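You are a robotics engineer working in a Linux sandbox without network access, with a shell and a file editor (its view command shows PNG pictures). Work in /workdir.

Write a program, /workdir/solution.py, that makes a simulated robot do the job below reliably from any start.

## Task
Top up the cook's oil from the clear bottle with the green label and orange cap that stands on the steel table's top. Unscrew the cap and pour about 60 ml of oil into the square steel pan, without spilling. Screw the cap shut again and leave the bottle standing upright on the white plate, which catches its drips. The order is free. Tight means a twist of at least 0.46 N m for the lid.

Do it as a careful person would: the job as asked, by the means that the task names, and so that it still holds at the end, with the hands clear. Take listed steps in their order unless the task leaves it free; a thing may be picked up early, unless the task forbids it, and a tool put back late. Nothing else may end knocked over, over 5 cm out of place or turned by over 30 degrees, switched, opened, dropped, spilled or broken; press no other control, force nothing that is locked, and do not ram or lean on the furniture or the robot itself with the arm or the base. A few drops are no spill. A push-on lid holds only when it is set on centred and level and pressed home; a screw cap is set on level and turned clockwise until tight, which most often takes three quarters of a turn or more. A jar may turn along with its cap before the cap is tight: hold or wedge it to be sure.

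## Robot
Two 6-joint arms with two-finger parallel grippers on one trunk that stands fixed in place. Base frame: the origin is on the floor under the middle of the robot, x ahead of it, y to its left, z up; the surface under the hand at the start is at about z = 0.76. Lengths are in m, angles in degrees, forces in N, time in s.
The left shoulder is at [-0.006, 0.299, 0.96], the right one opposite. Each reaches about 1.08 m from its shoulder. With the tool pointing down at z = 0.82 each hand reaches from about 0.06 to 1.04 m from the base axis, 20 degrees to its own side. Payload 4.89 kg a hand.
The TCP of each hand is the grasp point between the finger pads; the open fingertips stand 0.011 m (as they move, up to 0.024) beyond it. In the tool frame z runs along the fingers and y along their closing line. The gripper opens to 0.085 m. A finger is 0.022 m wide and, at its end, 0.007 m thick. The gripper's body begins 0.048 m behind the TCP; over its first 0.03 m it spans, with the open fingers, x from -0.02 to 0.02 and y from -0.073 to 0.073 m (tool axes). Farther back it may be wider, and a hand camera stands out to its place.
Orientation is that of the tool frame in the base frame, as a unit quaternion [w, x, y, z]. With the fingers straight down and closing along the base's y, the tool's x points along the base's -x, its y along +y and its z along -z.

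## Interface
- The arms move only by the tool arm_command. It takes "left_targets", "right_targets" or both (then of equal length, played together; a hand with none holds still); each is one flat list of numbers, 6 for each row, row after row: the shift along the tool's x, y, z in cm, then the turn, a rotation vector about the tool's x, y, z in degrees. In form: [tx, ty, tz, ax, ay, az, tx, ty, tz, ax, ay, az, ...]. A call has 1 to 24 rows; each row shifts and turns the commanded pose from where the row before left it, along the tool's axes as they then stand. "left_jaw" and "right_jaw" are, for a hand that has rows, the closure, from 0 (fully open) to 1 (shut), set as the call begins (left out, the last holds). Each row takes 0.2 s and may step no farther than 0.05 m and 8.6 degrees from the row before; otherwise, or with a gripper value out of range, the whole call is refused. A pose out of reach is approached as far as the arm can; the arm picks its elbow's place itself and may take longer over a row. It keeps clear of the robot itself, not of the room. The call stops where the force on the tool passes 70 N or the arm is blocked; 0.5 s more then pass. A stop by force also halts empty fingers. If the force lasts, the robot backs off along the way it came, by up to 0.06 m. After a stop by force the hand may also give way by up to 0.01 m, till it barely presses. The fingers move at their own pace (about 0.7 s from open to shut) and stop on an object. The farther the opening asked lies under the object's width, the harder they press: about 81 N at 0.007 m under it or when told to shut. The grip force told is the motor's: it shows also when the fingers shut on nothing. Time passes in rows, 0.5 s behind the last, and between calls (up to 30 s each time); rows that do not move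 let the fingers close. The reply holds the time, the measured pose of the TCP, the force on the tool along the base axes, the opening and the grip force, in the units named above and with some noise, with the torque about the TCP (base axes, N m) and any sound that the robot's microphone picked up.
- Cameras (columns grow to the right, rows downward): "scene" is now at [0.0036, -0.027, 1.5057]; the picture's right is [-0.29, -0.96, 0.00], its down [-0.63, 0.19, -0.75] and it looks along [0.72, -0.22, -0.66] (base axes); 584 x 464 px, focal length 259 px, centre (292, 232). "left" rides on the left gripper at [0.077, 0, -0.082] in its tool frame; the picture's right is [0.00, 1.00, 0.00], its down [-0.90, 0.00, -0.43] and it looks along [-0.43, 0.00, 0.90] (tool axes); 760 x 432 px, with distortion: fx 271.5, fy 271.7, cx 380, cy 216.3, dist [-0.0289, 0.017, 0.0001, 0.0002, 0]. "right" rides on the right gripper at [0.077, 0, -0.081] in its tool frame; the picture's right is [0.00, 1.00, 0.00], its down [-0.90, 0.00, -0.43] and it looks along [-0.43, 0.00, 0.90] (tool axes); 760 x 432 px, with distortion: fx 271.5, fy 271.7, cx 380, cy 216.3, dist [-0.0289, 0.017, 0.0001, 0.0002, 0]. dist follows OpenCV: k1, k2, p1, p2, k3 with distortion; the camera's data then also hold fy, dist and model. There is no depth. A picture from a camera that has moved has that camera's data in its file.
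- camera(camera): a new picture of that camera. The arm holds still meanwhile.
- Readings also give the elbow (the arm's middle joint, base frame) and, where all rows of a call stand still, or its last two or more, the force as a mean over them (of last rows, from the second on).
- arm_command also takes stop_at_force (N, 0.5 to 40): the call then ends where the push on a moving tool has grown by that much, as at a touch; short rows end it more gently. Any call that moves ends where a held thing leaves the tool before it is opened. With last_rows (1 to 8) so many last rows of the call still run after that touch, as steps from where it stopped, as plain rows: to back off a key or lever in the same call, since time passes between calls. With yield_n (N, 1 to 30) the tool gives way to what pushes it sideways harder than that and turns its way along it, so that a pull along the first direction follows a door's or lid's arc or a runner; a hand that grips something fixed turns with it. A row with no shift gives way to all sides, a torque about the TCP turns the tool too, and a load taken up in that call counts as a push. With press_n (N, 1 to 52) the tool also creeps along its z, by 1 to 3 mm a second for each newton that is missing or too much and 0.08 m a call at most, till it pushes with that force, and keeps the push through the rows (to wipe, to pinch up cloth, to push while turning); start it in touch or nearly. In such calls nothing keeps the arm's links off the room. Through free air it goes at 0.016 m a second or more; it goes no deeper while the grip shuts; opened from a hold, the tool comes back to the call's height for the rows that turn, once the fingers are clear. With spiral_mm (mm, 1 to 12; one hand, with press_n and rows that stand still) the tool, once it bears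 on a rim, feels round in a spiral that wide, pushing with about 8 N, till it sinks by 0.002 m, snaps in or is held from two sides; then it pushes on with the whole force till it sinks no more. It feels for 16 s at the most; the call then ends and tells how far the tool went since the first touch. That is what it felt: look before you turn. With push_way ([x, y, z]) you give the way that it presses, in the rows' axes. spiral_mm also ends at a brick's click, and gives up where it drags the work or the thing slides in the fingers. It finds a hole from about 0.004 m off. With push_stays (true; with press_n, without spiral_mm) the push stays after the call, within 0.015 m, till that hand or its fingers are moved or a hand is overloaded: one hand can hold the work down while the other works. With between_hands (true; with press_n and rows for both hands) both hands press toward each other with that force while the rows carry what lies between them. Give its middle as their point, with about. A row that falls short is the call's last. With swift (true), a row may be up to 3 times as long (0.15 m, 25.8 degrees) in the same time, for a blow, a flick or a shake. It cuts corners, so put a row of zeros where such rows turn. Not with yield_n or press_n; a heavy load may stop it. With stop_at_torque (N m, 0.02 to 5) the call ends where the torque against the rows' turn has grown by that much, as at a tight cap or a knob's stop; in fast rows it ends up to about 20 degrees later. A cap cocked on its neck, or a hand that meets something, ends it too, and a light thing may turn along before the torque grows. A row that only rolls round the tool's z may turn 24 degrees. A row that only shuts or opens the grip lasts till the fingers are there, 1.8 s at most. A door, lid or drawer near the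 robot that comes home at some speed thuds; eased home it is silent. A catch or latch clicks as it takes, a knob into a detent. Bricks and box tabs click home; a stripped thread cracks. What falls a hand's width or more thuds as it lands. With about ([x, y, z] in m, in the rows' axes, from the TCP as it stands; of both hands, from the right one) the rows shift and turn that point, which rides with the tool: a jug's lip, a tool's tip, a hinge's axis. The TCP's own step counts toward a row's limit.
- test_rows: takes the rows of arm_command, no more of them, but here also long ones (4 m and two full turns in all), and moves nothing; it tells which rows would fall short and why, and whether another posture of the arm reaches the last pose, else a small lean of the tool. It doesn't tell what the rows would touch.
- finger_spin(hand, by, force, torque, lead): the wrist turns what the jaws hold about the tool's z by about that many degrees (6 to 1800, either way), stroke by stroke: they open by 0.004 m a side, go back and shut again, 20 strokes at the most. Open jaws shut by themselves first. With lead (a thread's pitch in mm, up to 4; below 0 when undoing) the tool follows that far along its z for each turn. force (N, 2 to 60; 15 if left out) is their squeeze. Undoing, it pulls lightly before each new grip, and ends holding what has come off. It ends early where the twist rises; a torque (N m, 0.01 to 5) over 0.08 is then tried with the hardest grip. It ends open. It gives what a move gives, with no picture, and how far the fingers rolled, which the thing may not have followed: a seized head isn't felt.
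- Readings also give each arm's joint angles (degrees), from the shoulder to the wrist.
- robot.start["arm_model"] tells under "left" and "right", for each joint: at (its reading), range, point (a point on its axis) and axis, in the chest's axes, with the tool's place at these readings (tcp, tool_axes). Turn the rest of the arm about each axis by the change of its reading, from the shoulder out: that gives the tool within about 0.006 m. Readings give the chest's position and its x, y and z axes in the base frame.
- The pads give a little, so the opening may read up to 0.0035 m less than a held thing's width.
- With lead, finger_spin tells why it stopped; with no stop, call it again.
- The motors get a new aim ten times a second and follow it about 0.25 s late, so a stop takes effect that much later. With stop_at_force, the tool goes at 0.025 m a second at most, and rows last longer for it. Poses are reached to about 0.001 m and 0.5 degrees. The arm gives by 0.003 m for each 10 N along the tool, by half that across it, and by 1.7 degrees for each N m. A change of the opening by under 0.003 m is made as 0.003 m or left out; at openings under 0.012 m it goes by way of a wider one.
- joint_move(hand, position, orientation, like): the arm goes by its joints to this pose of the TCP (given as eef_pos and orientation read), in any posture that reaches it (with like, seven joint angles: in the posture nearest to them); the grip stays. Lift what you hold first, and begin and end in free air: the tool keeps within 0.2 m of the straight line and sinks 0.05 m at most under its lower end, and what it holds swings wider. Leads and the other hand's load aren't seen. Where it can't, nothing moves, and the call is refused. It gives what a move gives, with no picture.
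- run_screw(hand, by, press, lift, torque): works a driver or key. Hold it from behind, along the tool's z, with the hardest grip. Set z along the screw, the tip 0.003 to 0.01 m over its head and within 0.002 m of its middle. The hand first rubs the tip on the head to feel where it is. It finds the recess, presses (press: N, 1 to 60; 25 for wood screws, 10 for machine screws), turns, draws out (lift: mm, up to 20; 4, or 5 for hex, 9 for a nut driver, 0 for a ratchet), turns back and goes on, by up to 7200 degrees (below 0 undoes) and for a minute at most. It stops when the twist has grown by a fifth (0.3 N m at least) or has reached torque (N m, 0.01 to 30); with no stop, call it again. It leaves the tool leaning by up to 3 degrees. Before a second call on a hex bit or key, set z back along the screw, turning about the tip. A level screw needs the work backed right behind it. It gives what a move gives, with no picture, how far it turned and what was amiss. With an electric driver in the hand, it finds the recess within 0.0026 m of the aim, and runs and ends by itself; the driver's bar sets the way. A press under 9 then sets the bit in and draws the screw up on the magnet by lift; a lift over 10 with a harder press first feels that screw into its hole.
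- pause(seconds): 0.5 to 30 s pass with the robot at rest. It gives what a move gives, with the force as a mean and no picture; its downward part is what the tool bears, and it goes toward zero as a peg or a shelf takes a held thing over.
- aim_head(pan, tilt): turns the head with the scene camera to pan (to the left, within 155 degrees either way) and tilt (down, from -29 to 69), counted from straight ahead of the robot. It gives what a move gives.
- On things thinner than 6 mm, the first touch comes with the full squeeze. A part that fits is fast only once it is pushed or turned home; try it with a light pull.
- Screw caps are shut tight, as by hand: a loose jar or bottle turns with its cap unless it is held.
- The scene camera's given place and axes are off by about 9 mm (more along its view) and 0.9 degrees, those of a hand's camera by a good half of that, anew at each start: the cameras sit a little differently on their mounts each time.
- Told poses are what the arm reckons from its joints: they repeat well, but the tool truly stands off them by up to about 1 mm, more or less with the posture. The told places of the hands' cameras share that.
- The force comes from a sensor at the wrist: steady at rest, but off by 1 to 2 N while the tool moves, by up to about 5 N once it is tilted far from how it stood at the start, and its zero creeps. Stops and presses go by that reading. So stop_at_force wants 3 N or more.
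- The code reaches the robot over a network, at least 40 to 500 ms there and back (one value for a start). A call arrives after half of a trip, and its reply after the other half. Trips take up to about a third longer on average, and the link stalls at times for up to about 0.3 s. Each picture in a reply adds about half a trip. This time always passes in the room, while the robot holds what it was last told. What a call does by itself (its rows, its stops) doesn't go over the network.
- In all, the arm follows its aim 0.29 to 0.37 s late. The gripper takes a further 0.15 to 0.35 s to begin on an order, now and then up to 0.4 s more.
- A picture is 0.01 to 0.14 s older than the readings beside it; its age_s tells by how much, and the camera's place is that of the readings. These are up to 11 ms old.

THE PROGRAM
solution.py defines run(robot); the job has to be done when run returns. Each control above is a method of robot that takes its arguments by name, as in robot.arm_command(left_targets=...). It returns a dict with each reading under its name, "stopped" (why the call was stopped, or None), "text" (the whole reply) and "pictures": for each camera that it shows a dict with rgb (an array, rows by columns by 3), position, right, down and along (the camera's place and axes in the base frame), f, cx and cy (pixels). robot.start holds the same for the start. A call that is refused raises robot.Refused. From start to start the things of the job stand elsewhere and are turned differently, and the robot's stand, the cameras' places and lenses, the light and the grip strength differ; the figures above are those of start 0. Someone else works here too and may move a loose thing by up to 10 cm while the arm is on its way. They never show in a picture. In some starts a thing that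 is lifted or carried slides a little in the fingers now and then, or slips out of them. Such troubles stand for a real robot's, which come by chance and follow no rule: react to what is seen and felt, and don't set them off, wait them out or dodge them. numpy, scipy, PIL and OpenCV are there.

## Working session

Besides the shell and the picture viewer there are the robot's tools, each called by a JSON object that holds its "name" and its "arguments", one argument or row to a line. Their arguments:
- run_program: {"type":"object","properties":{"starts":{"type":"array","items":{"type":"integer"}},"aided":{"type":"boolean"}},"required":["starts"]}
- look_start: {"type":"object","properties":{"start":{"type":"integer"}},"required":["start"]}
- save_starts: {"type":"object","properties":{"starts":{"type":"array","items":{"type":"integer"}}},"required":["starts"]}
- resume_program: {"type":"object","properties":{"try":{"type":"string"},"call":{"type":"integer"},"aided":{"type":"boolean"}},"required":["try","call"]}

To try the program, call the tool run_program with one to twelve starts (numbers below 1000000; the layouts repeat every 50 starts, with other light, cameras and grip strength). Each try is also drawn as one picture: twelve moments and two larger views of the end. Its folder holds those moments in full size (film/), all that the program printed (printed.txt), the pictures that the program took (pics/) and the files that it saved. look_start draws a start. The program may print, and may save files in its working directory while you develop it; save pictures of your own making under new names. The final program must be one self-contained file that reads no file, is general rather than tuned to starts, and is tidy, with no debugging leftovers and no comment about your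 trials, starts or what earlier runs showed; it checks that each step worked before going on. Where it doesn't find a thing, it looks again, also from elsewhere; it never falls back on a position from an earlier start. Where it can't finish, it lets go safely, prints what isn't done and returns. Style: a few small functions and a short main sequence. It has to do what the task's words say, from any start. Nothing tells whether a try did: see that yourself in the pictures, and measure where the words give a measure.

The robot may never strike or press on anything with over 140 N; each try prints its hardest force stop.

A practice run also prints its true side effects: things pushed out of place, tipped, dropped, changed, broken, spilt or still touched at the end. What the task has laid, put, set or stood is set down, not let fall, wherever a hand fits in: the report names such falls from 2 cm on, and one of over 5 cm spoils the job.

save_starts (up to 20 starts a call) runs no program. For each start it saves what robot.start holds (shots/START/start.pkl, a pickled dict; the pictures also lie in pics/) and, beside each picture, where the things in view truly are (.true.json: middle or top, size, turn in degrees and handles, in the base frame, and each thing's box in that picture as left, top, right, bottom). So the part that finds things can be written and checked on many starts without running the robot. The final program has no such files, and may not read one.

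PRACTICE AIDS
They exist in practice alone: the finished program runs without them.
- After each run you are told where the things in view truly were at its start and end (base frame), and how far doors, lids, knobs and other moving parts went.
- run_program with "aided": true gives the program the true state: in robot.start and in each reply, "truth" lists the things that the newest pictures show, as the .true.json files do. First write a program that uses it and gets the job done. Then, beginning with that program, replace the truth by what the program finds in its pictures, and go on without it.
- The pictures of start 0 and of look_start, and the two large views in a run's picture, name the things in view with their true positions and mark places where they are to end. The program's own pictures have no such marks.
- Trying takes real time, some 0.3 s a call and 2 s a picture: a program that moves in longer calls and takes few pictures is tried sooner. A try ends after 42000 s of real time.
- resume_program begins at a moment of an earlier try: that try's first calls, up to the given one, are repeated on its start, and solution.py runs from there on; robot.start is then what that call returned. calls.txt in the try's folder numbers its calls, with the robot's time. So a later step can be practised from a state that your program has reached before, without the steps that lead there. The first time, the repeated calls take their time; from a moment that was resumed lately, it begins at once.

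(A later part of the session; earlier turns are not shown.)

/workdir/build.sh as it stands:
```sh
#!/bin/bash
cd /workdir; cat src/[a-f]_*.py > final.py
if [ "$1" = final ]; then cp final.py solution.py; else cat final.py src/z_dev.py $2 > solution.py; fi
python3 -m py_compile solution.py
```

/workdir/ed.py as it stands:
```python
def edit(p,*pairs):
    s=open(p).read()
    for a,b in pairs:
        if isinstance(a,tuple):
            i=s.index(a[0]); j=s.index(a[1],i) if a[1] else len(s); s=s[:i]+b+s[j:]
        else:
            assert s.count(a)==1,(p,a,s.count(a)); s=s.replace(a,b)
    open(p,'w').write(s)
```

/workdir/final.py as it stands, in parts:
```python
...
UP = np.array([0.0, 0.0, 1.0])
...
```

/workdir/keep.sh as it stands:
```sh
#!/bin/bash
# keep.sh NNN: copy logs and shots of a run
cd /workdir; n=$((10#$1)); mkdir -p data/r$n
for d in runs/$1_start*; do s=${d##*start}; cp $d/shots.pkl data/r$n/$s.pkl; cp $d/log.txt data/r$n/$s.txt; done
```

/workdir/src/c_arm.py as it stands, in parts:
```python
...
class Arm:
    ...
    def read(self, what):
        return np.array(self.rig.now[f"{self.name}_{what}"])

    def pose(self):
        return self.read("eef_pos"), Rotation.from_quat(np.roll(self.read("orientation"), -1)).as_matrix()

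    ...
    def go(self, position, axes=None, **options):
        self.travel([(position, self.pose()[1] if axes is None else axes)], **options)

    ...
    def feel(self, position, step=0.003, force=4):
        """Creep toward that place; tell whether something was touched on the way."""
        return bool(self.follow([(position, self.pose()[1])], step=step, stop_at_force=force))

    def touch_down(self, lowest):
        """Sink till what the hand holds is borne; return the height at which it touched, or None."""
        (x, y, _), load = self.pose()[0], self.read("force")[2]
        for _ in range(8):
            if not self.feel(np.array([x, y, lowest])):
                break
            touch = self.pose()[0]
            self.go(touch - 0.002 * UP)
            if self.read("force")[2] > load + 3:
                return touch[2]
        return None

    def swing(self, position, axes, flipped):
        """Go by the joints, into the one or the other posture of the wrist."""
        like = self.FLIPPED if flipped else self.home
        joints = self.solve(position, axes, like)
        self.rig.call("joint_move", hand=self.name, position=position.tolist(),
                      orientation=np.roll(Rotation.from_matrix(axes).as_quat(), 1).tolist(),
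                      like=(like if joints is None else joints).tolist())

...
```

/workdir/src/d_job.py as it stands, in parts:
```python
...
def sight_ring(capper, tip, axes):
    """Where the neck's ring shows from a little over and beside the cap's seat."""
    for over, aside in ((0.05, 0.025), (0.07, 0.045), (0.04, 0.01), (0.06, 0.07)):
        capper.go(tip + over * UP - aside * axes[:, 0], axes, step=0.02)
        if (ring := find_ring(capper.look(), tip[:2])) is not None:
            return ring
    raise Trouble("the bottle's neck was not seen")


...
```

```bash
cd /workdir; ./keep.sh 019; sed -n '/jaw<grip_body/,$p' data/r19/74.txt | cut -c1-250; for s in 73 75 50 58 78; do echo == $s;  grep -E "^= (measure|roll|find_ring|hold|take_again|touch_down|set_down|tighten)|grip_body" data/r19/$s.txt | sed 's/= measure None full//; s/= roll None//; s/.*grip_body.* w /GRIP /; s/= find_ring//; s/poured//; s/= //' | tr '\n' '|'; echo; done
```

```text
  #67 116.8 arm r jaw<grip_body<hold_bottle [0.6099, -0.1295, 0.8745] F [-3.1, -1.6, -0.4] w 0.0704 29.7  
  #68 142.3 fin l unscrew<run [0.6112, -0.1293, 1.0442] F [0.3, 0.2, 0.1] w 0.036 67.9 it has come off its thread and is still held ['fingers rolled: -370.0', 'strokes: 3']
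  #69 144.4 arm l unscrew<run [0.6108, -0.1294, 1.0938] F [0.0, 0.1, -0.2] w 0.036 67.6  
  #70 145.8 arm l sight_ring<unscrew<run [0.6021, -0.106, 1.0944] F [0.0, -0.1, 0.2] w 0.036 67.4  
  #71 cam left sight_ring<unscrew<run [23] tle[0.612, -0.129, 0.897] 46.0 0 pan[0.79, 0.076, 0.81] -124.0 0 ate[0.688, -0.353, 0.77] 24.0 0 lid[0.602, -0.106, 1.086] 56.0 0
= find_ring [ 0.6112 -0.129 ] 
  #72 150.9 arm l watch<pour<run [0.6257, 0.1493, 1.1803] F [-0.2, -0.6, 0.5] w 0.036 67.6  
  #73 cam left watch<pour<run [24] tle[0.611, -0.129, 0.897] 46.0 0 pan[0.79, 0.076, 0.81] -124.0 0 ate[0.688, -0.353, 0.77] 24.0 0 lid[0.628, 0.148, 1.172] -84.0 20
= find [0.792 0.072] pan_score
= route (array([ 0.6 , -0.18]), 0.08) 
  #74 154.1 arm r bear<serve<serve [0.6107, -0.1293, 0.9562] F [1.3, -1.7, -4.7] w 0.0717 26.3  
  #75 cam right serve<serve<pour [25] tle[0.608, -0.132, 0.898] 48.0 2 pan[0.79, 0.076, 0.81] -124.0 0 ate[0.688, -0.353, 0.77] 24.0 0 lid[0.628, 0.148, 1.172] -84.0 20
  SLID right vegetable oil bottle [0.0228 0.0007 0.0013] [-0.0582  0.0001 -0.0037]
= hold None
  #76 155.8 arm r bear<serve<serve [0.611, -0.1297, 0.9564] F [0.6, -0.9, 1.7] w 0.0697 21.6  
  #77 157.1 arm r touch_down<set_down<serve [0.6106, -0.1295, 0.9564] F [1.5, -2.2, -4.3] w 0.0697 21.8 stopped in row 3 (right hand): the force on the tool changed by as much as was asked; the commanded pose now l 
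  #78 158.3 arm r touch_down<set_down<serve [0.6108, -0.13, 0.9566] F [1.6, -1.0, 1.7] w 0.0697 21.6  
  #79 159.6 arm r touch_down<set_down<serve [0.6112, -0.1293, 0.9564] F [1.3, -2.0, -4.5] w 0.0697 21.4 stopped in row 2 (right hand): the force on the tool changed by as much as was asked; the commanded pose now l 
  #80 160.8 arm r touch_down<set_down<serve [0.6105, -0.1295, 0.9564] F [1.5, -1.3, 1.9] w 0.0697 20.6  
  #81 162.1 arm r touch_down<set_down<serve [0.6106, -0.1294, 0.9565] F [1.1, -2.4, -3.6] w 0.0697 20.9 stopped in row 2 (right hand): the force on the tool changed by as much as was asked; the commanded pose now l 
  #82 163.3 arm r touch_down<set_down<serve [0.6108, -0.13, 0.9565] F [0.7, -1.0, 1.9] w 0.0697 21.4  
  #83 164.6 arm r touch_down<set_down<serve [0.6107, -0.1302, 0.9565] F [0.7, -1.0, -3.2] w 0.0697 20.2 stopped in row 2 (right hand): the force on the tool changed by as much as was asked; the commanded pose now l 
  #84 165.8 arm r touch_down<set_down<serve [0.6111, -0.1295, 0.9566] F [0.5, -0.7, 2.3] w 0.0697 20.7  
  #85 167.1 arm r touch_down<set_down<serve [0.6107, -0.1293, 0.9566] F [0.6, -2.0, -3.3] w 0.0697 20.4 stopped in row 2 (right hand): the force on the tool changed by as much as was asked; the commanded pose now l 
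  #86 168.3 arm r touch_down<set_down<serve [0.6108, -0.13, 0.9567] F [0.7, -0.7, 2.1] w 0.0694 19.8  
  #87 169.7 arm r touch_down<set_down<serve [0.6111, -0.1294, 0.9566] F [0.8, -1.8, -4.1] w 0.0697 20.4 stopped in row 3 (right hand): the force on the tool changed by as much as was asked; the commanded pose now l 
  #88 170.8 arm r touch_down<set_down<serve [0.6108, -0.1294, 0.9566] F [0.5, -0.9, 1.7] w 0.0694 19.7  
  #89 172.2 arm r touch_down<set_down<serve [0.6109, -0.1293, 0.9567] F [0.7, -1.9, -3.8] w 0.0697 20.5 stopped in row 2 (right hand): the force on the tool changed by as much as was asked; the commanded pose now l 
  #90 173.3 arm r touch_down<set_down<serve [0.611, -0.1299, 0.9567] F [1.0, -0.7, 1.7] w 0.0694 20.5  
  #91 174.7 arm r touch_down<set_down<serve [0.6108, -0.1294, 0.9567] F [1.0, -1.5, -4.3] w 0.0694 20.0 stopped in row 3 (right hand): the force on the tool changed by as much as was asked; the commanded pose now l 
  #92 175.9 arm r touch_down<set_down<serve [0.611, -0.1299, 0.9568] F [1.0, -0.6, 1.9] w 0.0694 19.7  
= touch_down None 
Stopped: nothing bears the bottle
  #93 177.2 arm r touch_down<let_go<run [0.6108, -0.1296, 0.9568] F [1.1, -1.2, -3.3] w 0.0697 19.9 stopped in row 3 (right hand): the force on the tool changed by as much as was asked; the commanded pose now l 
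  #94 178.4 arm r touch_down<let_go<run [0.611, -0.1293, 0.9567] F [1.0, -0.8, 2.0] w 0.0694 19.0  
  #95 179.7 arm r touch_down<let_go<run [0.6111, -0.129, 0.9567] F [1.0, -1.8, -3.3] w 0.0694 20.2 stopped in row 2 (right hand): the force on the tool changed by as much as was asked; the commanded pose now l 
  #96 180.9 arm r touch_down<let_go<run [0.6103, -0.1297, 0.9568] F [1.7, -0.9, 1.9] w 0.0694 19.2  
  #97 182.2 arm r touch_down<let_go<run [0.6104, -0.1298, 0.9569] F [0.7, -1.2, -3.7] w 0.0694 19.4 stopped in row 2 (right hand): the force on the tool changed by as much as was asked; the commanded pose now l 
  #98 183.4 arm r touch_down<let_go<run [0.6108, -0.1293, 0.9568] F [0.5, -0.6, 1.7] w 0.0694 18.5  
  #99 184.7 arm r touch_down<let_go<run [0.611, -0.1291, 0.957] F [0.6, -1.6, -4.0] w 0.0694 20.2 stopped in row 2 (right hand): the force on the tool changed by as much as was asked; the commanded pose now l 
  #100 185.9 arm r touch_down<let_go<run [0.6111, -0.1299, 0.9569] F [1.1, -0.4, 2.0] w 0.0694 18.3  
  #101 187.2 arm r touch_down<let_go<run [0.611, -0.1294, 0.9569] F [1.0, -1.5, -4.1] w 0.0694 19.9 stopped in row 3 (right hand): the force on the tool changed by as much as was asked; the commanded pose now l 
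  #102 188.4 arm r touch_down<let_go<run [0.6111, -0.13, 0.957] F [0.7, -0.5, 2.0] w 0.0694 19.2  
  #103 189.7 arm r touch_down<let_go<run [0.6108, -0.1298, 0.9571] F [0.9, -1.1, -3.3] w 0.0694 19.6 stopped in row 2 (right hand): the force on the tool changed by as much as was asked; the commanded pose now l 
  #104 190.9 arm r touch_down<let_go<run [0.6111, -0.1295, 0.957] F [0.8, -0.8, 2.0] w 0.0694 18.4  
  #105 192.2 arm r touch_down<let_go<run [0.6106, -0.1294, 0.9571] F [1.0, -1.4, -3.4] w 0.0694 18.7 stopped in row 2 (right hand): the force on the tool changed by as much as was asked; the commanded pose now l 
  #106 193.4 arm r touch_down<let_go<run [0.6107, -0.13, 0.9572] F [0.9, -0.6, 2.4] w 0.0694 18.5  
  #107 194.7 arm r touch_down<let_go<run [0.611, -0.1302, 0.9572] F [0.4, -0.7, -3.4] w 0.0694 18.4 stopped in row 2 (right hand): the force on the tool changed by as much as was asked; the commanded pose now l 
  #108 195.9 arm r touch_down<let_go<run [0.6104, -0.1296, 0.9573] F [0.8, -0.9, 2.4] w 0.0694 17.9  
= touch_down None 
  #109 198.9 arm r jaw<release<let_go [0.6104, -0.1294, 0.9573] F [0.2, -2.0, -0.6] w 0.0847 0.0  
  #110 201.1 arm r release<let_go<run [0.5252, -0.2146, 0.9559] F [1.4, -2.5, -0.5] w 0.0847 0.1  
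  #111 203.3 arm r park<let_go<run [0.5069, -0.2228, 1.1803] F [0.7, -2.6, -1.1] w 0.0847 0.0  
  #112 206.7 joi r swing<park<let_go [0.4503, -0.3, 1.2606] F [-0.2, -0.3, -0.5] w 0.0847 0.0  
  #113 209.1 arm l park<let_go<run [0.4497, 0.2992, 1.2597] F [0.4, -0.4, -0.1] w 0.036 67.6  
  #114 212.8 arm l let_go<run [0.5036, -0.0215, 1.1788] F [0.4, -0.4, 0.6] w 0.036 67.8  
  #115 218.5 arm l touch_down<let_go<run [0.5034, -0.0209, 1.1072] F [0.1, 0.0, 0.3] w 0.036 67.7  
  #116 225.2 arm l touch_down<let_go<run [0.5033, -0.0214, 1.0351] F [0.7, 0.2, 0.2] w 0.036 67.4  
  #117 230.8 arm l touch_down<let_go<run [0.5033, -0.0213, 0.9659] F [-0.1, 0.3, 0.4] w 0.036 67.4  
  #118 236.4 arm l touch_down<let_go<run [0.5036, -0.0207, 0.8968] F [0.3, 0.0, 0.6] w 0.036 67.7  
  #119 242.0 arm l touch_down<let_go<run [0.5038, -0.0204, 0.8278] F [-0.1, 0.2, 0.3] w 0.036 67.9  
  #120 246.2 arm l touch_down<let_go<run [0.5031, -0.0202, 0.7832] F [0.5, 0.2, 1.2] w 0.036 67.7 stopped in row 17 (left hand): the force on the tool changed by as much as was asked; the commanded pose now l 
  #121 247.5 arm l touch_down<let_go<run [0.5032, -0.0201, 0.7831] F [-0.5, 1.2, 5.6] w 0.036 68.5  
= touch_down 0.7832 
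  #122 250.3 arm l jaw<release<let_go [0.5031, -0.0201, 0.7831] F [0.1, 0.0, 0.6] w 0.0853 0.1  
  #123 252.7 arm l release<let_go<run [0.5037, -0.0202, 0.9008] F [-0.3, 0.0, -0.2] w 0.0853 0.0  
  #124 255.3 arm l park<let_go<run [0.4857, -0.003, 1.18] F [0.2, 0.3, 0.0] w 0.0853 0.2  
  #125 257.9 arm l park<let_go<run [0.4492, 0.3002, 1.2606] F [0.3, -0.6, -0.2] w 0.0853 0.1  
Not done: pouring the oil, shutting the cap, standing the bottle on the plate.
== 73
touch_down 1.0283 |set_down True |GRIP 0.0721 26.6  | [ 0.6033 -0.1333] |hold 0.11199999999999999|hold 0.11199999999999999|hold 0.1122| 982.6  0.0| aim 81.51 dip 81.73| 982.6  13.9| aim 81.91 dip 81.91| 982.6  25.9| aim 82.21 dip 82.23| 982.6  40.8| aim 82.38 dip 82.71| 982.6  57.5| aim 82.45 dip 82.57| 982.6  61.4|touch_down 0.874 |set_down True | [ 0.6033 -0.1333] | [ 0.603  -0.1333] |touch_down 1.0499 |tighten True |touch_down 1.0428 |set_down True |
== 75
touch_down 1.0309 |set_down True |GRIP 0.0713 32.6  | [ 0.6689 -0.0499] |hold 0.1148|hold 0.1148|hold 0.11499999999999999| 1059.8  0.0| aim 79.82 dip 79.79| 1059.8  15.8| aim 80.21 dip 80.25| 1059.8  26.2| aim 80.51 dip 80.73| 1059.8  43.6| aim 80.65 dip 80.73| 1059.8  56.3| aim 80.71 dip 80.74| 1059.8  56.2| aim 80.78 dip 81.06| 1059.8  61.1|touch_down 0.8752 |set_down True | [ 0.6683 -0.0502] | [ 0.6683 -0.0502] |touch_down 1.0396 |tighten True |touch_down 1.0422 |set_down True |
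== 50
touch_down 1.0345 |set_down True |GRIP 0.0706 34.0  | [ 0.6077 -0.128 ] |hold 0.1142|hold 0.1142|hold 0.1144| 1023.7  0.0| aim 80.61 dip 80.62| 1023.7  20.5| aim 80.96 dip 81.23| 1023.7  43.0| aim 81.11 dip 81.54| 1023.7  62.3|touch_down 0.8742 |set_down True | [ 0.6089 -0.1289] | [ 0.6089 -0.1289] |touch_down 1.0395 |tighten True |touch_down 1.0419 |set_down True |
== 58
touch_down 1.0365 |set_down True |GRIP 0.0703 32.7  | [ 0.7233 -0.0161] |hold 0.11399999999999999|hold 0.1142|hold 0.1142| 1053.1  0.0| aim 79.97 dip 80.18| 1053.1  14.8| aim 80.37 dip 80.45| 1053.1  33.9| aim 80.59 dip 80.98| 1053.1  48.3| aim 80.70 dip 80.95| 1053.1  53.2| aim 80.76 dip 81.03| 1053.1  64.6|touch_down 0.8747 |set_down True | [ 0.7242 -0.0161] | [ 0.7248 -0.0158] |touch_down 1.0376 |tighten True |touch_down 1.0432 |set_down True |
== 78
touch_down 1.0327 |set_down True |GRIP 0.0715 24.3  | [ 0.6052 -0.129 ] |hold 0.11|hold 0.11|hold 0.11019999999999999| 798.1  0.0| aim 85.55 dip 85.26| 798.1  20.4| aim 85.89 dip 85.89| 798.1  42.0| aim 86.05 dip 86.01| 798.1  60.1|touch_down 0.8745 |set_down True | [ 0.6046 -0.1293] | [ 0.6037 -0.1293] |touch_down 1.0382 |tighten True |touch_down 1.0421 |set_down True |
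```

```bash
cd /workdir; for s in 73 75 50 58 78; do grep -E "touch_down<" data/r19/$s.txt | awk '{printf "%s %s %s%s | ", substr($5,12,14),$8,$12,($16=="stopped"?"!":"")}' | sed 's/[],]//g'; echo; done
python3 - <<'E'
from ed import edit
edit('src/c_arm.py',(('    def touch_down','    def swing'),'''    def touch_down(self, lowest):
        """Sink till a light press meets firm ground; return the height at which that was touched, or None."""
        x, y, _ = self.pose()[0]
        for _ in range(8):
            if not self.feel(np.array([x, y, lowest])):
                break
            touch, load = self.pose()[0], self.read("force")[2]
            self.go(touch - 0.002 * UP)
            if self.read("force")[2] > load + 2.5:
                return touch[2]
        return None

'''))
E
./build.sh dev; grep -E "^7[3-6] " runs/019_start74/calls.txt
```

```text
set_down<carry 1.0597 -6.3 | set_down<carry 1.0283 -5.9! | set_down<carry 1.0283 -0.2 | set_down<serve 0.9075 -3.9 | set_down<serve 0.874 -1.9! | set_down<serve 0.874 2.0 | screw_on<run 1.0499 2.6! | screw_on<run 1.0498 6.1 | set_down<carry 1.071 -7.5 | set_down<carry 1.0428 -5.4! | set_down<carry 1.0427 -1.1 | 
set_down<carry 1.0309 -6.0! | set_down<carry 1.0308 -1.9 | set_down<serve 0.907 -7.8 | set_down<serve 0.8752 -4.0! | set_down<serve 0.8751 -0.6 | screw_on<run 1.0396 0.2! | screw_on<run 1.0394 2.9 | set_down<carry 1.0717 -7.5 | set_down<carry 1.0422 -7.5! | set_down<carry 1.0421 -1.9 | 
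set_down<carry 1.0345 -6.5! | set_down<carry 1.0345 -4.0 | set_down<serve 0.9081 -7.0 | set_down<serve 0.8742 -5.3! | set_down<serve 0.8742 -0.3 | screw_on<run 1.0395 1.6! | screw_on<run 1.0395 4.8 | set_down<carry 1.0711 -8.0 | set_down<carry 1.0419 -5.2! | set_down<carry 1.0418 -1.3 | 
set_down<carry 1.0696 -7.9 | set_down<carry 1.0365 -7.0! | set_down<carry 1.0364 -3.7 | set_down<serve 0.907 -6.0 | set_down<serve 0.8747 -3.0! | set_down<serve 0.8747 0.0 | screw_on<run 1.0376 1.1! | screw_on<run 1.0376 4.0 | set_down<carry 1.0717 -7.7 | set_down<carry 1.0432 -4.9! | set_down<carry 1.0431 -3.2 | 
set_down<carry 1.0327 -5.8! | set_down<carry 1.0328 -1.8 | set_down<serve 0.9073 -5.2 | set_down<serve 0.8745 -3.8! | set_down<serve 0.8746 5.5 | screw_on<run 1.0382 0.4! | screw_on<run 1.0382 4.1 | set_down<carry 1.0707 -5.7 | set_down<carry 1.0421 -5.2! | set_down<carry 1.0423 -1.2 | 
73 151.3 s camera
74 154.1 s arm_command
75 154.4 s camera
76 155.8 s arm_command
```

```bash
cd /workdir; sed -i 's/self.go(touch - 0.002 \* UP)/self.go(touch - 0.003 * UP)/; s/> load + 2.5:/> load + 3:/' src/c_arm.py; ./build.sh dev; grep -n -A12 "def touch_down" solution.py | head -14
```

```text
499:    def touch_down(self, lowest):
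500-        """Sink till a light press meets firm ground; return the height at which that was touched, or None."""
501-        x, y, _ = self.pose()[0]
502-        for _ in range(8):
503-            if not self.feel(np.array([x, y, lowest])):
504-                break
505-            touch, load = self.pose()[0], self.read("force")[2]
506-            self.go(touch - 0.003 * UP)
507-            if self.read("force")[2] > load + 3:
508-                return touch[2]
509-        return None
510-
511-    def swing(self, position, axes, flipped):
```

{"name": "run_program", "arguments": {
  "starts": [74,79,76,55,68],
  "aided": true
}}

```text
start 74: the program ran to its end; ended at 368 s after 213 calls; force stops 0; side effects: none; picture: runs/020_start74/film.png
truly, at the start (base frame, m): vegetable oil bottle middle [0.945, -0.193, 0.896], turned 64.0 degrees; square steel pan middle [0.79, 0.076, 0.81], turned -124.0 degrees; used plate middle [0.688, -0.353, 0.77], turned 24.0 degrees; egg middle [0.454, 0.162, 0.856], turned 1.0 degrees; egg middle [0.474, 0.143, 0.82], turned -7.0 degrees; egg middle [0.483, 0.221, 0.84], turned -20.0 degrees; egg middle [0.449, 0.188, 0.817], turned 36.0 degrees; egg middle [0.512, 0.194, 0.82], turned 135.0 degrees; egg middle [0.449, 0.24, 0.823], turned -55.0 degrees; steel basin middle [0.553, 0.211, 0.822], turned -90.0 degrees; egg middle [0.502, 0.131, 0.785], turned -166.0 degrees; egg middle [0.515, 0.259, 0.82], turned -18.0 degrees; egg middle [0.549, 0.131, 0.785], turned 173.0 degrees; egg middle [0.481, 0.178, 0.785], turned 104.0 degrees; egg middle [0.472, 0.283, 0.826], turned 90.0 degrees; egg middle [0.529, 0.173, 0.785], turned 149.0 degrees
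truly, at the end (base frame, m): vegetable oil bottle middle [0.685, -0.349, 0.903], turned 21.0 degrees; square steel pan middle [0.79, 0.076, 0.81], turned -124.0 degrees; used plate middle [0.688, -0.353, 0.77], turned 24.0 degrees; lid middle [0.685, -0.349, 1.034], turned 124.0 degrees; egg middle [0.454, 0.162, 0.856], turned 1.0 degrees; egg middle [0.483, 0.221, 0.84], turned -20.0 degrees; egg middle [0.472, 0.283, 0.826], turned 90.0 degrees; egg middle [0.56, 0.32, 0.838], turned -32.0 degrees; egg middle [0.508, 0.309, 0.827], turned 163.0 degrees; egg middle [0.449, 0.24, 0.823], turned -55.0 degrees; egg middle [0.515, 0.259, 0.82], turned -18.0 degrees
Poured about 63 ml.
Done.

start 79: the program ran to its end; ended at 325 s after 232 calls; force stops 0; side effects: none; picture: runs/020_start79/film.png
truly, at the start (base frame, m): vegetable oil bottle middle [0.786, -0.174, 0.896], turned -179.0 degrees; square steel pan middle [0.89, 0.076, 0.81], turned -124.0 degrees; used plate middle [0.786, -0.362, 0.77], turned -162.0 degrees; lid middle [0.786, -0.174, 1.027], turned -179.0 degrees
truly, at the end (base frame, m): vegetable oil bottle middle [0.786, -0.359, 0.903], turned -164.0 degrees; square steel pan middle [0.89, 0.076, 0.81], turned -124.0 degrees; used plate middle [0.786, -0.362, 0.77], turned -162.0 degrees; lid middle [0.786, -0.359, 1.034], turned -121.0 degrees; egg middle [0.554, 0.162, 0.856], turned 1.0 degrees; egg middle [0.583, 0.22, 0.84], turned -20.0 degrees
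  SLID right vegetable oil bottle [0.0222 0.0009 0.0022] [0.0158 0.0003 0.0012]
  SLID right vegetable oil bottle [0.0158 0.0003 0.0012] [ 0.0114 -0.0001  0.0008]
Poured about 59 ml.
Done.

start 76: the program ran to its end; ended at 307 s after 212 calls; force stops 0; side effects: none; picture: runs/020_start76/film.png
truly, at the start (base frame, m): vegetable oil bottle middle [0.953, -0.03, 0.896], turned 111.0 degrees; square steel pan middle [0.79, 0.176, 0.81], turned -124.0 degrees; used plate middle [0.694, -0.195, 0.77], turned -79.0 degrees; egg middle [0.454, 0.262, 0.856], turned 1.0 degrees; egg middle [0.483, 0.321, 0.84], turned -20.0 degrees; egg middle [0.474, 0.243, 0.82], turned -7.0 degrees; egg middle [0.449, 0.288, 0.817], turned 36.0 degrees
truly, at the end (base frame, m): vegetable oil bottle middle [0.689, -0.192, 0.903], turned 113.0 degrees; square steel pan middle [0.79, 0.176, 0.81], turned -124.0 degrees; used plate middle [0.694, -0.195, 0.77], turned -79.0 degrees; lid middle [0.689, -0.192, 1.034], turned 166.0 degrees; egg middle [0.454, 0.262, 0.856], turned 1.0 degrees; egg middle [0.483, 0.321, 0.84], turned -20.0 degrees; egg middle [0.449, 0.34, 0.823], turned -55.0 degrees; egg middle [0.472, 0.383, 0.826], turned 90.0 degrees; egg middle [0.512, 0.294, 0.82], turned 135.0 degrees; egg middle [0.474, 0.243, 0.82], turned -7.0 degrees; egg middle [0.515, 0.359, 0.82], turned -18.0 degrees
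Poured about 61 ml.
  SLID right vegetable oil bottle [ 0.022  -0.0006  0.0035] [0.016  0.0001 0.0027]
Done.

start 55: the program ran to its end; ended at 168 s after 103 calls; force stops 0; side effects: none; picture: runs/020_start55/film.png
truly, at the start (base frame, m): vegetable oil bottle middle [0.456, -0.199, 0.896], turned -32.0 degrees; square steel pan middle [0.71, -0.276, 0.81], turned 56.0 degrees; used plate middle [0.831, 0.243, 0.77], turned 19.0 degrees; lid middle [0.456, -0.199, 1.027], turned -32.0 degrees; small white bowl middle [0.54, -0.369, 0.791], turned 90.0 degrees; lid middle [0.425, -0.025, 0.818], turned 98.0 degrees; steel spoon middle [0.605, -0.438, 0.767], turned 27.0 degrees; eggshell chip middle [0.57, -0.284, 0.762], turned 90.0 degrees; tub of ghee middle [0.425, -0.025, 0.79], turned 98.0 degrees; dough ball middle [0.445, 0.142, 0.781]
truly, at the end (base frame, m): vegetable oil bottle middle [0.718, -0.014, 0.896], turned -30.0 degrees; square steel pan middle [0.71, -0.276, 0.81], turned 56.0 degrees; used plate middle [0.831, 0.243, 0.77], turned 19.0 degrees
Stopped: the cap could not be grasped
Not done: pouring the oil, shutting the cap, standing the bottle on the plate.

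start 68: the program ran to its end; ended at 374 s after 215 calls; force stops 0; side effects: none; picture: runs/020_start68/film.png
truly, at the start (base frame, m): vegetable oil bottle middle [0.345, -0.088, 0.896], turned 139.0 degrees; square steel pan middle [0.61, -0.176, 0.81], turned 56.0 degrees; used plate middle [0.73, 0.162, 0.77], turned 179.0 degrees; lid middle [0.345, -0.088, 1.027], turned 139.0 degrees; small white bowl middle [0.44, -0.269, 0.791], turned 90.0 degrees; lid middle [0.325, 0.075, 0.818], turned 98.0 degrees; steel spoon middle [0.504, -0.338, 0.767], turned 27.0 degrees; dough ball middle [0.429, 0.245, 0.781]; tub of ghee middle [0.325, 0.075, 0.79], turned 98.0 degrees; eggshell chip middle [0.47, -0.184, 0.762], turned 90.0 degrees; dough ball middle [0.345, 0.241, 0.781]
truly, at the end (base frame, m): vegetable oil bottle middle [0.733, 0.16, 0.903], turned 144.0 degrees; square steel pan middle [0.61, -0.176, 0.81], turned 56.0 degrees; used plate middle [0.73, 0.162, 0.77], turned 179.0 degrees; lid middle [0.733, 0.16, 1.034], turned 173.0 degrees
Poured about 63 ml.
Done.
```

```bash
cd /workdir; ./keep.sh 020; sed -n '/^= carry/,$p' data/r20/55.txt | cut -c1-210 | head -90
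```

```text
= carry True 
  #36 61.2 arm r park<survey_anew<bring_to_work [0.693, -0.0314, 1.1796] F [-0.1, -0.2, -1.0] w 0.0852 0.1  
  #37 64.3 arm r park<survey_anew<bring_to_work [0.4509, -0.2999, 1.2622] F [0.4, 0.3, -0.3] w 0.0852 0.2  
  #38 cam scene survey_anew<bring_to_work<run [12] tle[0.718, -0.014, 0.896] -30.0 0 pan[0.71, -0.276, 0.81] 56.0 0 ate[0.831, 0.243, 0.77] 19.0 0
  #39 cam left survey_anew<bring_to_work<run [13] tle[0.718, -0.014, 0.896] -30.0 0 pan[0.71, -0.276, 0.81] 56.0 0 ate[0.831, 0.243, 0.77] 19.0 0
  #40 cam right survey_anew<bring_to_work<run [14] tle[0.718, -0.014, 0.896] -30.0 0 pan[0.71, -0.276, 0.81] 56.0 0 ate[0.831, 0.243, 0.77] 19.0 0
  #41 67.5 arm l survey<survey_anew<bring_to_work [0.4203, 0.1997, 1.27] F [0.4, -1.1, -0.4] w 0.0852 0.1  
  #42 cam left survey<survey_anew<bring_to_work [15] tle[0.718, -0.014, 0.896] -30.0 0 pan[0.71, -0.276, 0.81] 56.0 0 ate[0.831, 0.243, 0.77] 19.0 0 lid[0.718, -0.014, 1.027] -30.0 0
  #43 69.7 arm r survey<survey_anew<bring_to_work [0.4198, -0.2005, 1.2703] F [1.3, -0.1, -0.4] w 0.0852 0.1  
  #44 cam right survey<survey_anew<bring_to_work [16] tle[0.718, -0.014, 0.896] -30.0 0 pan[0.71, -0.276, 0.81] 56.0 0 ate[0.831, 0.243, 0.77] 19.0 0 lid[0.718, -0.014, 1.027] -30.0 0
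  #45 71.9 arm l survey<survey_anew<bring_to_work [0.5003, 0.2006, 1.27] F [-0.1, 0.0, -1.0] w 0.0852 0.1  
  #46 cam left survey<survey_anew<bring_to_work [17] tle[0.718, -0.014, 0.896] -30.0 0 pan[0.71, -0.276, 0.81] 56.0 0 ate[0.831, 0.243, 0.77] 19.0 0 lid[0.718, -0.014, 1.027] -30.0 0
  #47 74.1 arm r survey<survey_anew<bring_to_work [0.4997, -0.2001, 1.2701] F [0.9, 0.3, -0.4] w 0.0852 0.1  
  #48 cam right survey<survey_anew<bring_to_work [18] tle[0.718, -0.014, 0.896] -30.0 0 pan[0.71, -0.276, 0.81] 56.0 0 ate[0.831, 0.243, 0.77] 19.0 0 lid[0.718, -0.014, 1.027] -30.0 0
= find [ 0.712 -0.272] pan_score
= find [0.828 0.24 ] plate_score
= survey None (array([ 0.7327, -0.015 ]), array([ 0.712, -0.272]), array([0.828, 0.24 ]), 7)
  #49 79.7 arm r park<hold_bottle<run [0.4498, -0.2995, 1.2603] F [0.6, 0.5, -0.5] w 0.0852 0.0  
  #50 81.7 arm l park<hold_bottle<run [0.4493, 0.3001, 1.2602] F [-0.1, -0.1, -0.1] w 0.0852 0.1  
  #51 85.6 joi l swing<hold_bottle<run [0.634, 0.0837, 1.1747] F [2.9, -1.4, -0.3] w 0.0852 0.1  
  #52 89.0 arm l hold_bottle<run [0.6347, 0.0842, 0.8749] F [2.6, -0.5, -0.4] w 0.0852 0.1  
  #53 92.2 arm r sight_cap<grip_cap<hold_bottle [0.733, -0.0162, 1.1349] F [0.1, -0.2, 0.0] w 0.0852 0.1  
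  #54 cam right sight_cap<grip_cap<hold_bottle [19] tle[0.718, -0.014, 0.896] -30.0 0 pan[0.71, -0.276, 0.81] 56.0 0 ate[0.831, 0.243, 0.77] 19.0 0 lid[0.718, -0.014, 1.027] -30.0 0
= cap_near None 
  #55 94.4 arm r grip_cap<hold_bottle<run [0.7324, -0.0175, 1.1847] F [0.5, -0.4, -0.6] w 0.0852 0.0  
  #56 97.0 arm l park<survey_anew<grip_cap [0.6109, 0.0974, 1.1801] F [3.2, -0.9, -0.2] w 0.0852 0.1  
  #57 100.8 joi l swing<park<survey_anew [0.4501, 0.3004, 1.2604] F [0.1, -0.9, -0.6] w 0.0852 0.1  
  #58 104.0 arm r park<survey_anew<grip_cap [0.4508, -0.2981, 1.2622] F [0.2, -0.1, -1.0] w 0.0852 0.1  
  #59 cam scene survey_anew<grip_cap<hold_bottle [20] tle[0.718, -0.014, 0.896] -30.0 0 pan[0.71, -0.276, 0.81] 56.0 0 ate[0.831, 0.243, 0.77] 19.0 0
  #60 cam left survey_anew<grip_cap<hold_bottle [21] tle[0.718, -0.014, 0.896] -30.0 0 pan[0.71, -0.276, 0.81] 56.0 0 ate[0.831, 0.243, 0.77] 19.0 0
  #61 cam right survey_anew<grip_cap<hold_bottle [22] tle[0.718, -0.014, 0.896] -30.0 0 pan[0.71, -0.276, 0.81] 56.0 0 ate[0.831, 0.243, 0.77] 19.0 0
  #62 107.2 arm l survey<survey_anew<grip_cap [0.4193, 0.2001, 1.2695] F [0.1, 0.0, -0.6] w 0.0852 0.0  
  #63 cam left survey<survey_anew<grip_cap [23] tle[0.718, -0.014, 0.896] -30.0 0 pan[0.71, -0.276, 0.81] 56.0 0 ate[0.831, 0.243, 0.77] 19.0 0 lid[0.718, -0.014, 1.027] -30.0 0
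  #64 109.4 arm r survey<survey_anew<grip_cap [0.4203, -0.2006, 1.2696] F [0.8, 0.0, -0.3] w 0.0852 0.1  
  #65 cam right survey<survey_anew<grip_cap [24] tle[0.718, -0.014, 0.896] -30.0 0 pan[0.71, -0.276, 0.81] 56.0 0 ate[0.831, 0.243, 0.77] 19.0 0 lid[0.718, -0.014, 1.027] -30.0 0
  #66 111.5 arm l survey<survey_anew<grip_cap [0.5001, 0.2009, 1.2705] F [-0.6, -0.6, -1.1] w 0.0852 0.1  
  #67 cam left survey<survey_anew<grip_cap [25] tle[0.718, -0.014, 0.896] -30.0 0 pan[0.71, -0.276, 0.81] 56.0 0 ate[0.831, 0.243, 0.77] 19.0 0 lid[0.718, -0.014, 1.027] -30.0 0
  #68 113.6 arm r survey<survey_anew<grip_cap [0.5, -0.1997, 1.2704] F [1.2, 0.4, -0.9] w 0.0852 0.1  
  #69 cam right survey<survey_anew<grip_cap [26] tle[0.718, -0.014, 0.896] -30.0 0 pan[0.71, -0.276, 0.81] 56.0 0 ate[0.831, 0.243, 0.77] 19.0 0 lid[0.718, -0.014, 1.027] -30.0 0
= find [ 0.712 -0.268] pan_score
= find [0.828 0.24 ] plate_score
= survey None (array([ 0.732 , -0.0124]), array([ 0.712, -0.268]), array([0.828, 0.24 ]), 7)
  #70 120.1 arm r sight_cap<grip_cap<hold_bottle [0.7316, -0.0116, 1.1366] F [-0.3, -0.5, -0.5] w 0.0852 0.0  
  #71 cam right sight_cap<grip_cap<hold_bottle [27] tle[0.718, -0.014, 0.896] -30.0 0 pan[0.71, -0.276, 0.81] 56.0 0 ate[0.831, 0.243, 0.77] 19.0 0 lid[0.718, -0.014, 1.027] -30.0 0
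= cap_near None 
  #72 122.1 arm r grip_cap<hold_bottle<run [0.7305, -0.0122, 1.1853] F [-0.2, 0.0, -0.6] w 0.0852 0.1  
  #73 123.8 arm l park<survey_anew<grip_cap [0.4504, 0.2998, 1.2601] F [0.0, -0.9, -0.6] w 0.0852 0.0  
  #74 127.0 arm r park<survey_anew<grip_cap [0.4514, -0.2986, 1.264] F [0.4, 0.5, -0.2] w 0.0852 0.0  
  #75 cam scene survey_anew<grip_cap<hold_bottle [28] tle[0.718, -0.014, 0.896] -30.0 0 pan[0.71, -0.276, 0.81] 56.0 0 ate[0.831, 0.243, 0.77] 19.0 0
  #76 cam left survey_anew<grip_cap<hold_bottle [29] tle[0.718, -0.014, 0.896] -30.0 0 pan[0.71, -0.276, 0.81] 56.0 0 ate[0.831, 0.243, 0.77] 19.0 0
  #77 cam right survey_anew<grip_cap<hold_bottle [30] tle[0.718, -0.014, 0.896] -30.0 0 pan[0.71, -0.276, 0.81] 56.0 0 ate[0.831, 0.243, 0.77] 19.0 0
  #78 130.3 arm l survey<survey_anew<grip_cap [0.4195, 0.2001, 1.2693] F [0.0, 0.3, -0.7] w 0.0852 0.1  
  #79 cam left survey<survey_anew<grip_cap [31] tle[0.718, -0.014, 0.896] -30.0 0 pan[0.71, -0.276, 0.81] 56.0 0 ate[0.831, 0.243, 0.77] 19.0 0 lid[0.718, -0.014, 1.027] -30.0 0
  #80 132.4 arm r survey<survey_anew<grip_cap [0.4204, -0.1997, 1.2712] F [0.9, 0.3, -0.7] w 0.0852 0.0  
  #81 cam right survey<survey_anew<grip_cap [32] tle[0.718, -0.014, 0.896] -30.0 0 pan[0.71, -0.276, 0.81] 56.0 0 ate[0.831, 0.243, 0.77] 19.0 0 lid[0.718, -0.014, 1.027] -30.0 0
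  #82 134.6 arm l survey<survey_anew<grip_cap [0.5005, 0.1996, 1.2704] F [-0.9, -0.6, -1.3] w 0.0852 0.1  
  #83 cam left survey<survey_anew<grip_cap [33] tle[0.718, -0.014, 0.896] -30.0 0 pan[0.71, -0.276, 0.81] 56.0 0 ate[0.831, 0.243, 0.77] 19.0 0 lid[0.718, -0.014, 1.027] -30.0 0
  #84 136.7 arm r survey<survey_anew<grip_cap [0.5001, -0.2005, 1.2703] F [1.2, 1.1, -1.3] w 0.0852 0.0  
  #85 cam right survey<survey_anew<grip_cap [34] tle[0.718, -0.014, 0.896] -30.0 0 pan[0.71, -0.276, 0.81] 56.0 0 ate[0.831, 0.243, 0.77] 19.0 0 lid[0.718, -0.014, 1.027] -30.0 0
= find [ 0.712 -0.268] pan_score
= find [0.828 0.24 ] plate_score
= survey None (array([ 0.7322, -0.0175]), array([ 0.712, -0.268]), array([0.828, 0.24 ]), 7)
  #86 143.2 arm r sight_cap<grip_cap<hold_bottle [0.7329, -0.0175, 1.1356] F [-0.7, 0.0, -0.4] w 0.0852 0.1  
  #87 cam right sight_cap<grip_cap<hold_bottle [35] tle[0.718, -0.014, 0.896] -30.0 0 pan[0.71, -0.276, 0.81] 56.0 0 ate[0.831, 0.243, 0.77] 19.0 0 lid[0.718, -0.014, 1.027] -30.0 0
= cap_near None 
  #88 145.1 arm r grip_cap<hold_bottle<run [0.7328, -0.0182, 1.1852] F [0.7, -0.2, -0.7] w 0.0852 0.0  
  #89 146.9 arm l park<survey_anew<grip_cap [0.4503, 0.2996, 1.2599] F [-0.2, -1.4, -0.2] w 0.0852 0.0  
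  #90 150.2 arm r park<survey_anew<grip_cap [0.4517, -0.3006, 1.2614] F [0.9, 0.3, -0.6] w 0.0852 0.1  
  #91 cam scene survey_anew<grip_cap<hold_bottle [36] tle[0.718, -0.014, 0.896] -30.0 0 pan[0.71, -0.276, 0.81] 56.0 0 ate[0.831, 0.243, 0.77] 19.0 0
  #92 cam left survey_anew<grip_cap<hold_bottle [37] tle[0.718, -0.014, 0.896] -30.0 0 pan[0.71, -0.276, 0.81] 56.0 0 ate[0.831, 0.243, 0.77] 19.0 0
  #93 cam right survey_anew<grip_cap<hold_bottle [38] tle[0.718, -0.014, 0.896] -30.0 0 pan[0.71, -0.276, 0.81] 56.0 0 ate[0.831, 0.243, 0.77] 19.0 0
  #94 153.4 arm l survey<survey_anew<grip_cap [0.4195, 0.2003, 1.2703] F [-0.5, -0.7, -0.3] w 0.0852 0.0  
  #95 cam left survey<survey_anew<grip_cap [39] tle[0.718, -0.014, 0.896] -30.0 0 pan[0.71, -0.276, 0.81] 56.0 0 ate[0.831, 0.243, 0.77] 19.0 0 lid[0.718, -0.014, 1.027] -30.0 0
  #96 155.5 arm r survey<survey_anew<grip_cap [0.4205, -0.2007, 1.2704] F [1.1, 0.3, -0.9] w 0.0852 0.0  
  #97 cam right survey<survey_anew<grip_cap [40] tle[0.718, -0.014, 0.896] -30.0 0 pan[0.71, -0.276, 0.81] 56.0 0 ate[0.831, 0.243, 0.77] 19.0 0 lid[0.718, -0.014, 1.027] -30.0 0
  #98 157.7 arm l survey<survey_anew<grip_cap [0.5005, 0.2, 1.2705] F [-0.6, -0.5, -0.6] w 0.0852 0.0  
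  #99 cam left survey<survey_anew<grip_cap [41] tle[0.718, -0.014, 0.896] -30.0 0 pan[0.71, -0.276, 0.81] 56.0 0 ate[0.831, 0.243, 0.77] 19.0 0 lid[0.718, -0.014, 1.027] -30.0 0
  #100 159.8 arm r survey<survey_anew<grip_cap [0.4996, -0.2002, 1.2701] F [1.4, 0.5, -0.8] w 0.0852 0.0  
  #101 cam right survey<survey_anew<grip_cap [42] tle[0.718, -0.014, 0.896] -30.0 0 pan[0.71, -0.276, 0.81] 56.0 0 ate[0.831, 0.243, 0.77] 19.0 0 lid[0.718, -0.014, 1.027] -30.0 0
= find [ 0.712 -0.268] pan_score
= find [0.832 0.24 ] plate_score
= survey None (array([ 0.7325, -0.0096]), array([ 0.712, -0.268]), array([0.832, 0.24 ]), 7)
Stopped: the cap could not be grasped
  #102 165.6 arm r park<let_go<run [0.451, -0.2998, 1.2609] F [0.3, 0.6, -0.3] w 0.0852 0.1  
  #103 167.4 arm l park<let_go<run [0.4496, 0.3, 1.2597] F [0.0, -1.0, -0.4] w 0.0852 0.1  
Not done: pouring the oil, shutting the cap, standing the bottle on the plate.
```

```bash
cd /workdir; for s in 74 79 76 68; do echo == $s;  grep -E "^= (measure|roll|find_ring|hold|take_again|touch_down|set_down|tighten)|grip_body|SLID" data/r20/$s.txt | sed 's/= measure None full//; s/= roll None//; s/.*grip_body.* w /GRIP /; s/= find_ring//; s/poured//; s/= //; s/right vege.*//' | tr '\n' '|'; echo; done
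```

```text
== 74
touch_down 1.0353 |set_down True |GRIP 0.0704 29.8  | [ 0.611  -0.1292] |hold 0.11660000000000001|hold 0.11660000000000001|hold 0.1168| 983.6  0.0| aim 81.49 dip 81.60| 983.6  21.0| aim 81.83 dip 82.33| 983.6  46.6| aim 81.95 dip 82.42| 983.6  63.2|touch_down 0.8752 |set_down True | [ 0.6119 -0.1295] | [ 0.6113 -0.1295] |touch_down 1.037 |tighten True |touch_down 1.0418 |set_down True |
== 79
touch_down 1.037 |set_down True |GRIP 0.0713 27.8  | [ 0.6277 -0.1121] |  SLID |hold 0.12040000000000001|hold 0.1206|  SLID |hold 0.1254| 1004.1  0.0| aim 81.04 dip 80.91| 1004.1  17.0| aim 81.42 dip 81.49| 1004.1  31.7| aim 81.66 dip 81.88| 1004.1  49.6| aim 81.76 dip 81.90| 1004.1  59.4|touch_down 0.8851 |set_down False | [ 0.6259 -0.113 ] | [ 0.6262 -0.113 ] |touch_down 1.0391 |tighten True |touch_down 1.0424 |set_down True |
== 76
touch_down 1.0326 |set_down True |GRIP 0.0713 36.1  | [0.6054 0.0034] |hold 0.11|hold 0.11|hold 0.11019999999999999| 1041.1  0.0| aim 80.23 dip 80.22| 1041.1  24.7| aim 80.54 dip 80.72| 1041.1  47.3| aim 80.65 dip 80.92| 1041.1  61.4|touch_down 0.8811 |set_down False |  SLID | [0.6051 0.0037] | [0.6051 0.0034] |touch_down 1.0398 |tighten True |touch_down 1.0429 |set_down True |
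== 68
touch_down 1.0361 |set_down True |GRIP 0.0708 28.4  | [0.5755 0.0449] |hold 0.1144|hold 0.1144|hold 0.1148| 891.0  0.0| aim 83.52 dip 83.70| 891.0  26.2| aim 83.81 dip 83.79| 891.0  40.3| aim 83.99 dip 84.25| 891.0  62.9|touch_down 0.8747 |set_down True | [0.5749 0.0455] | [0.5752 0.0461] |touch_down 1.0503 |tighten True |touch_down 1.0427 |set_down True |
```

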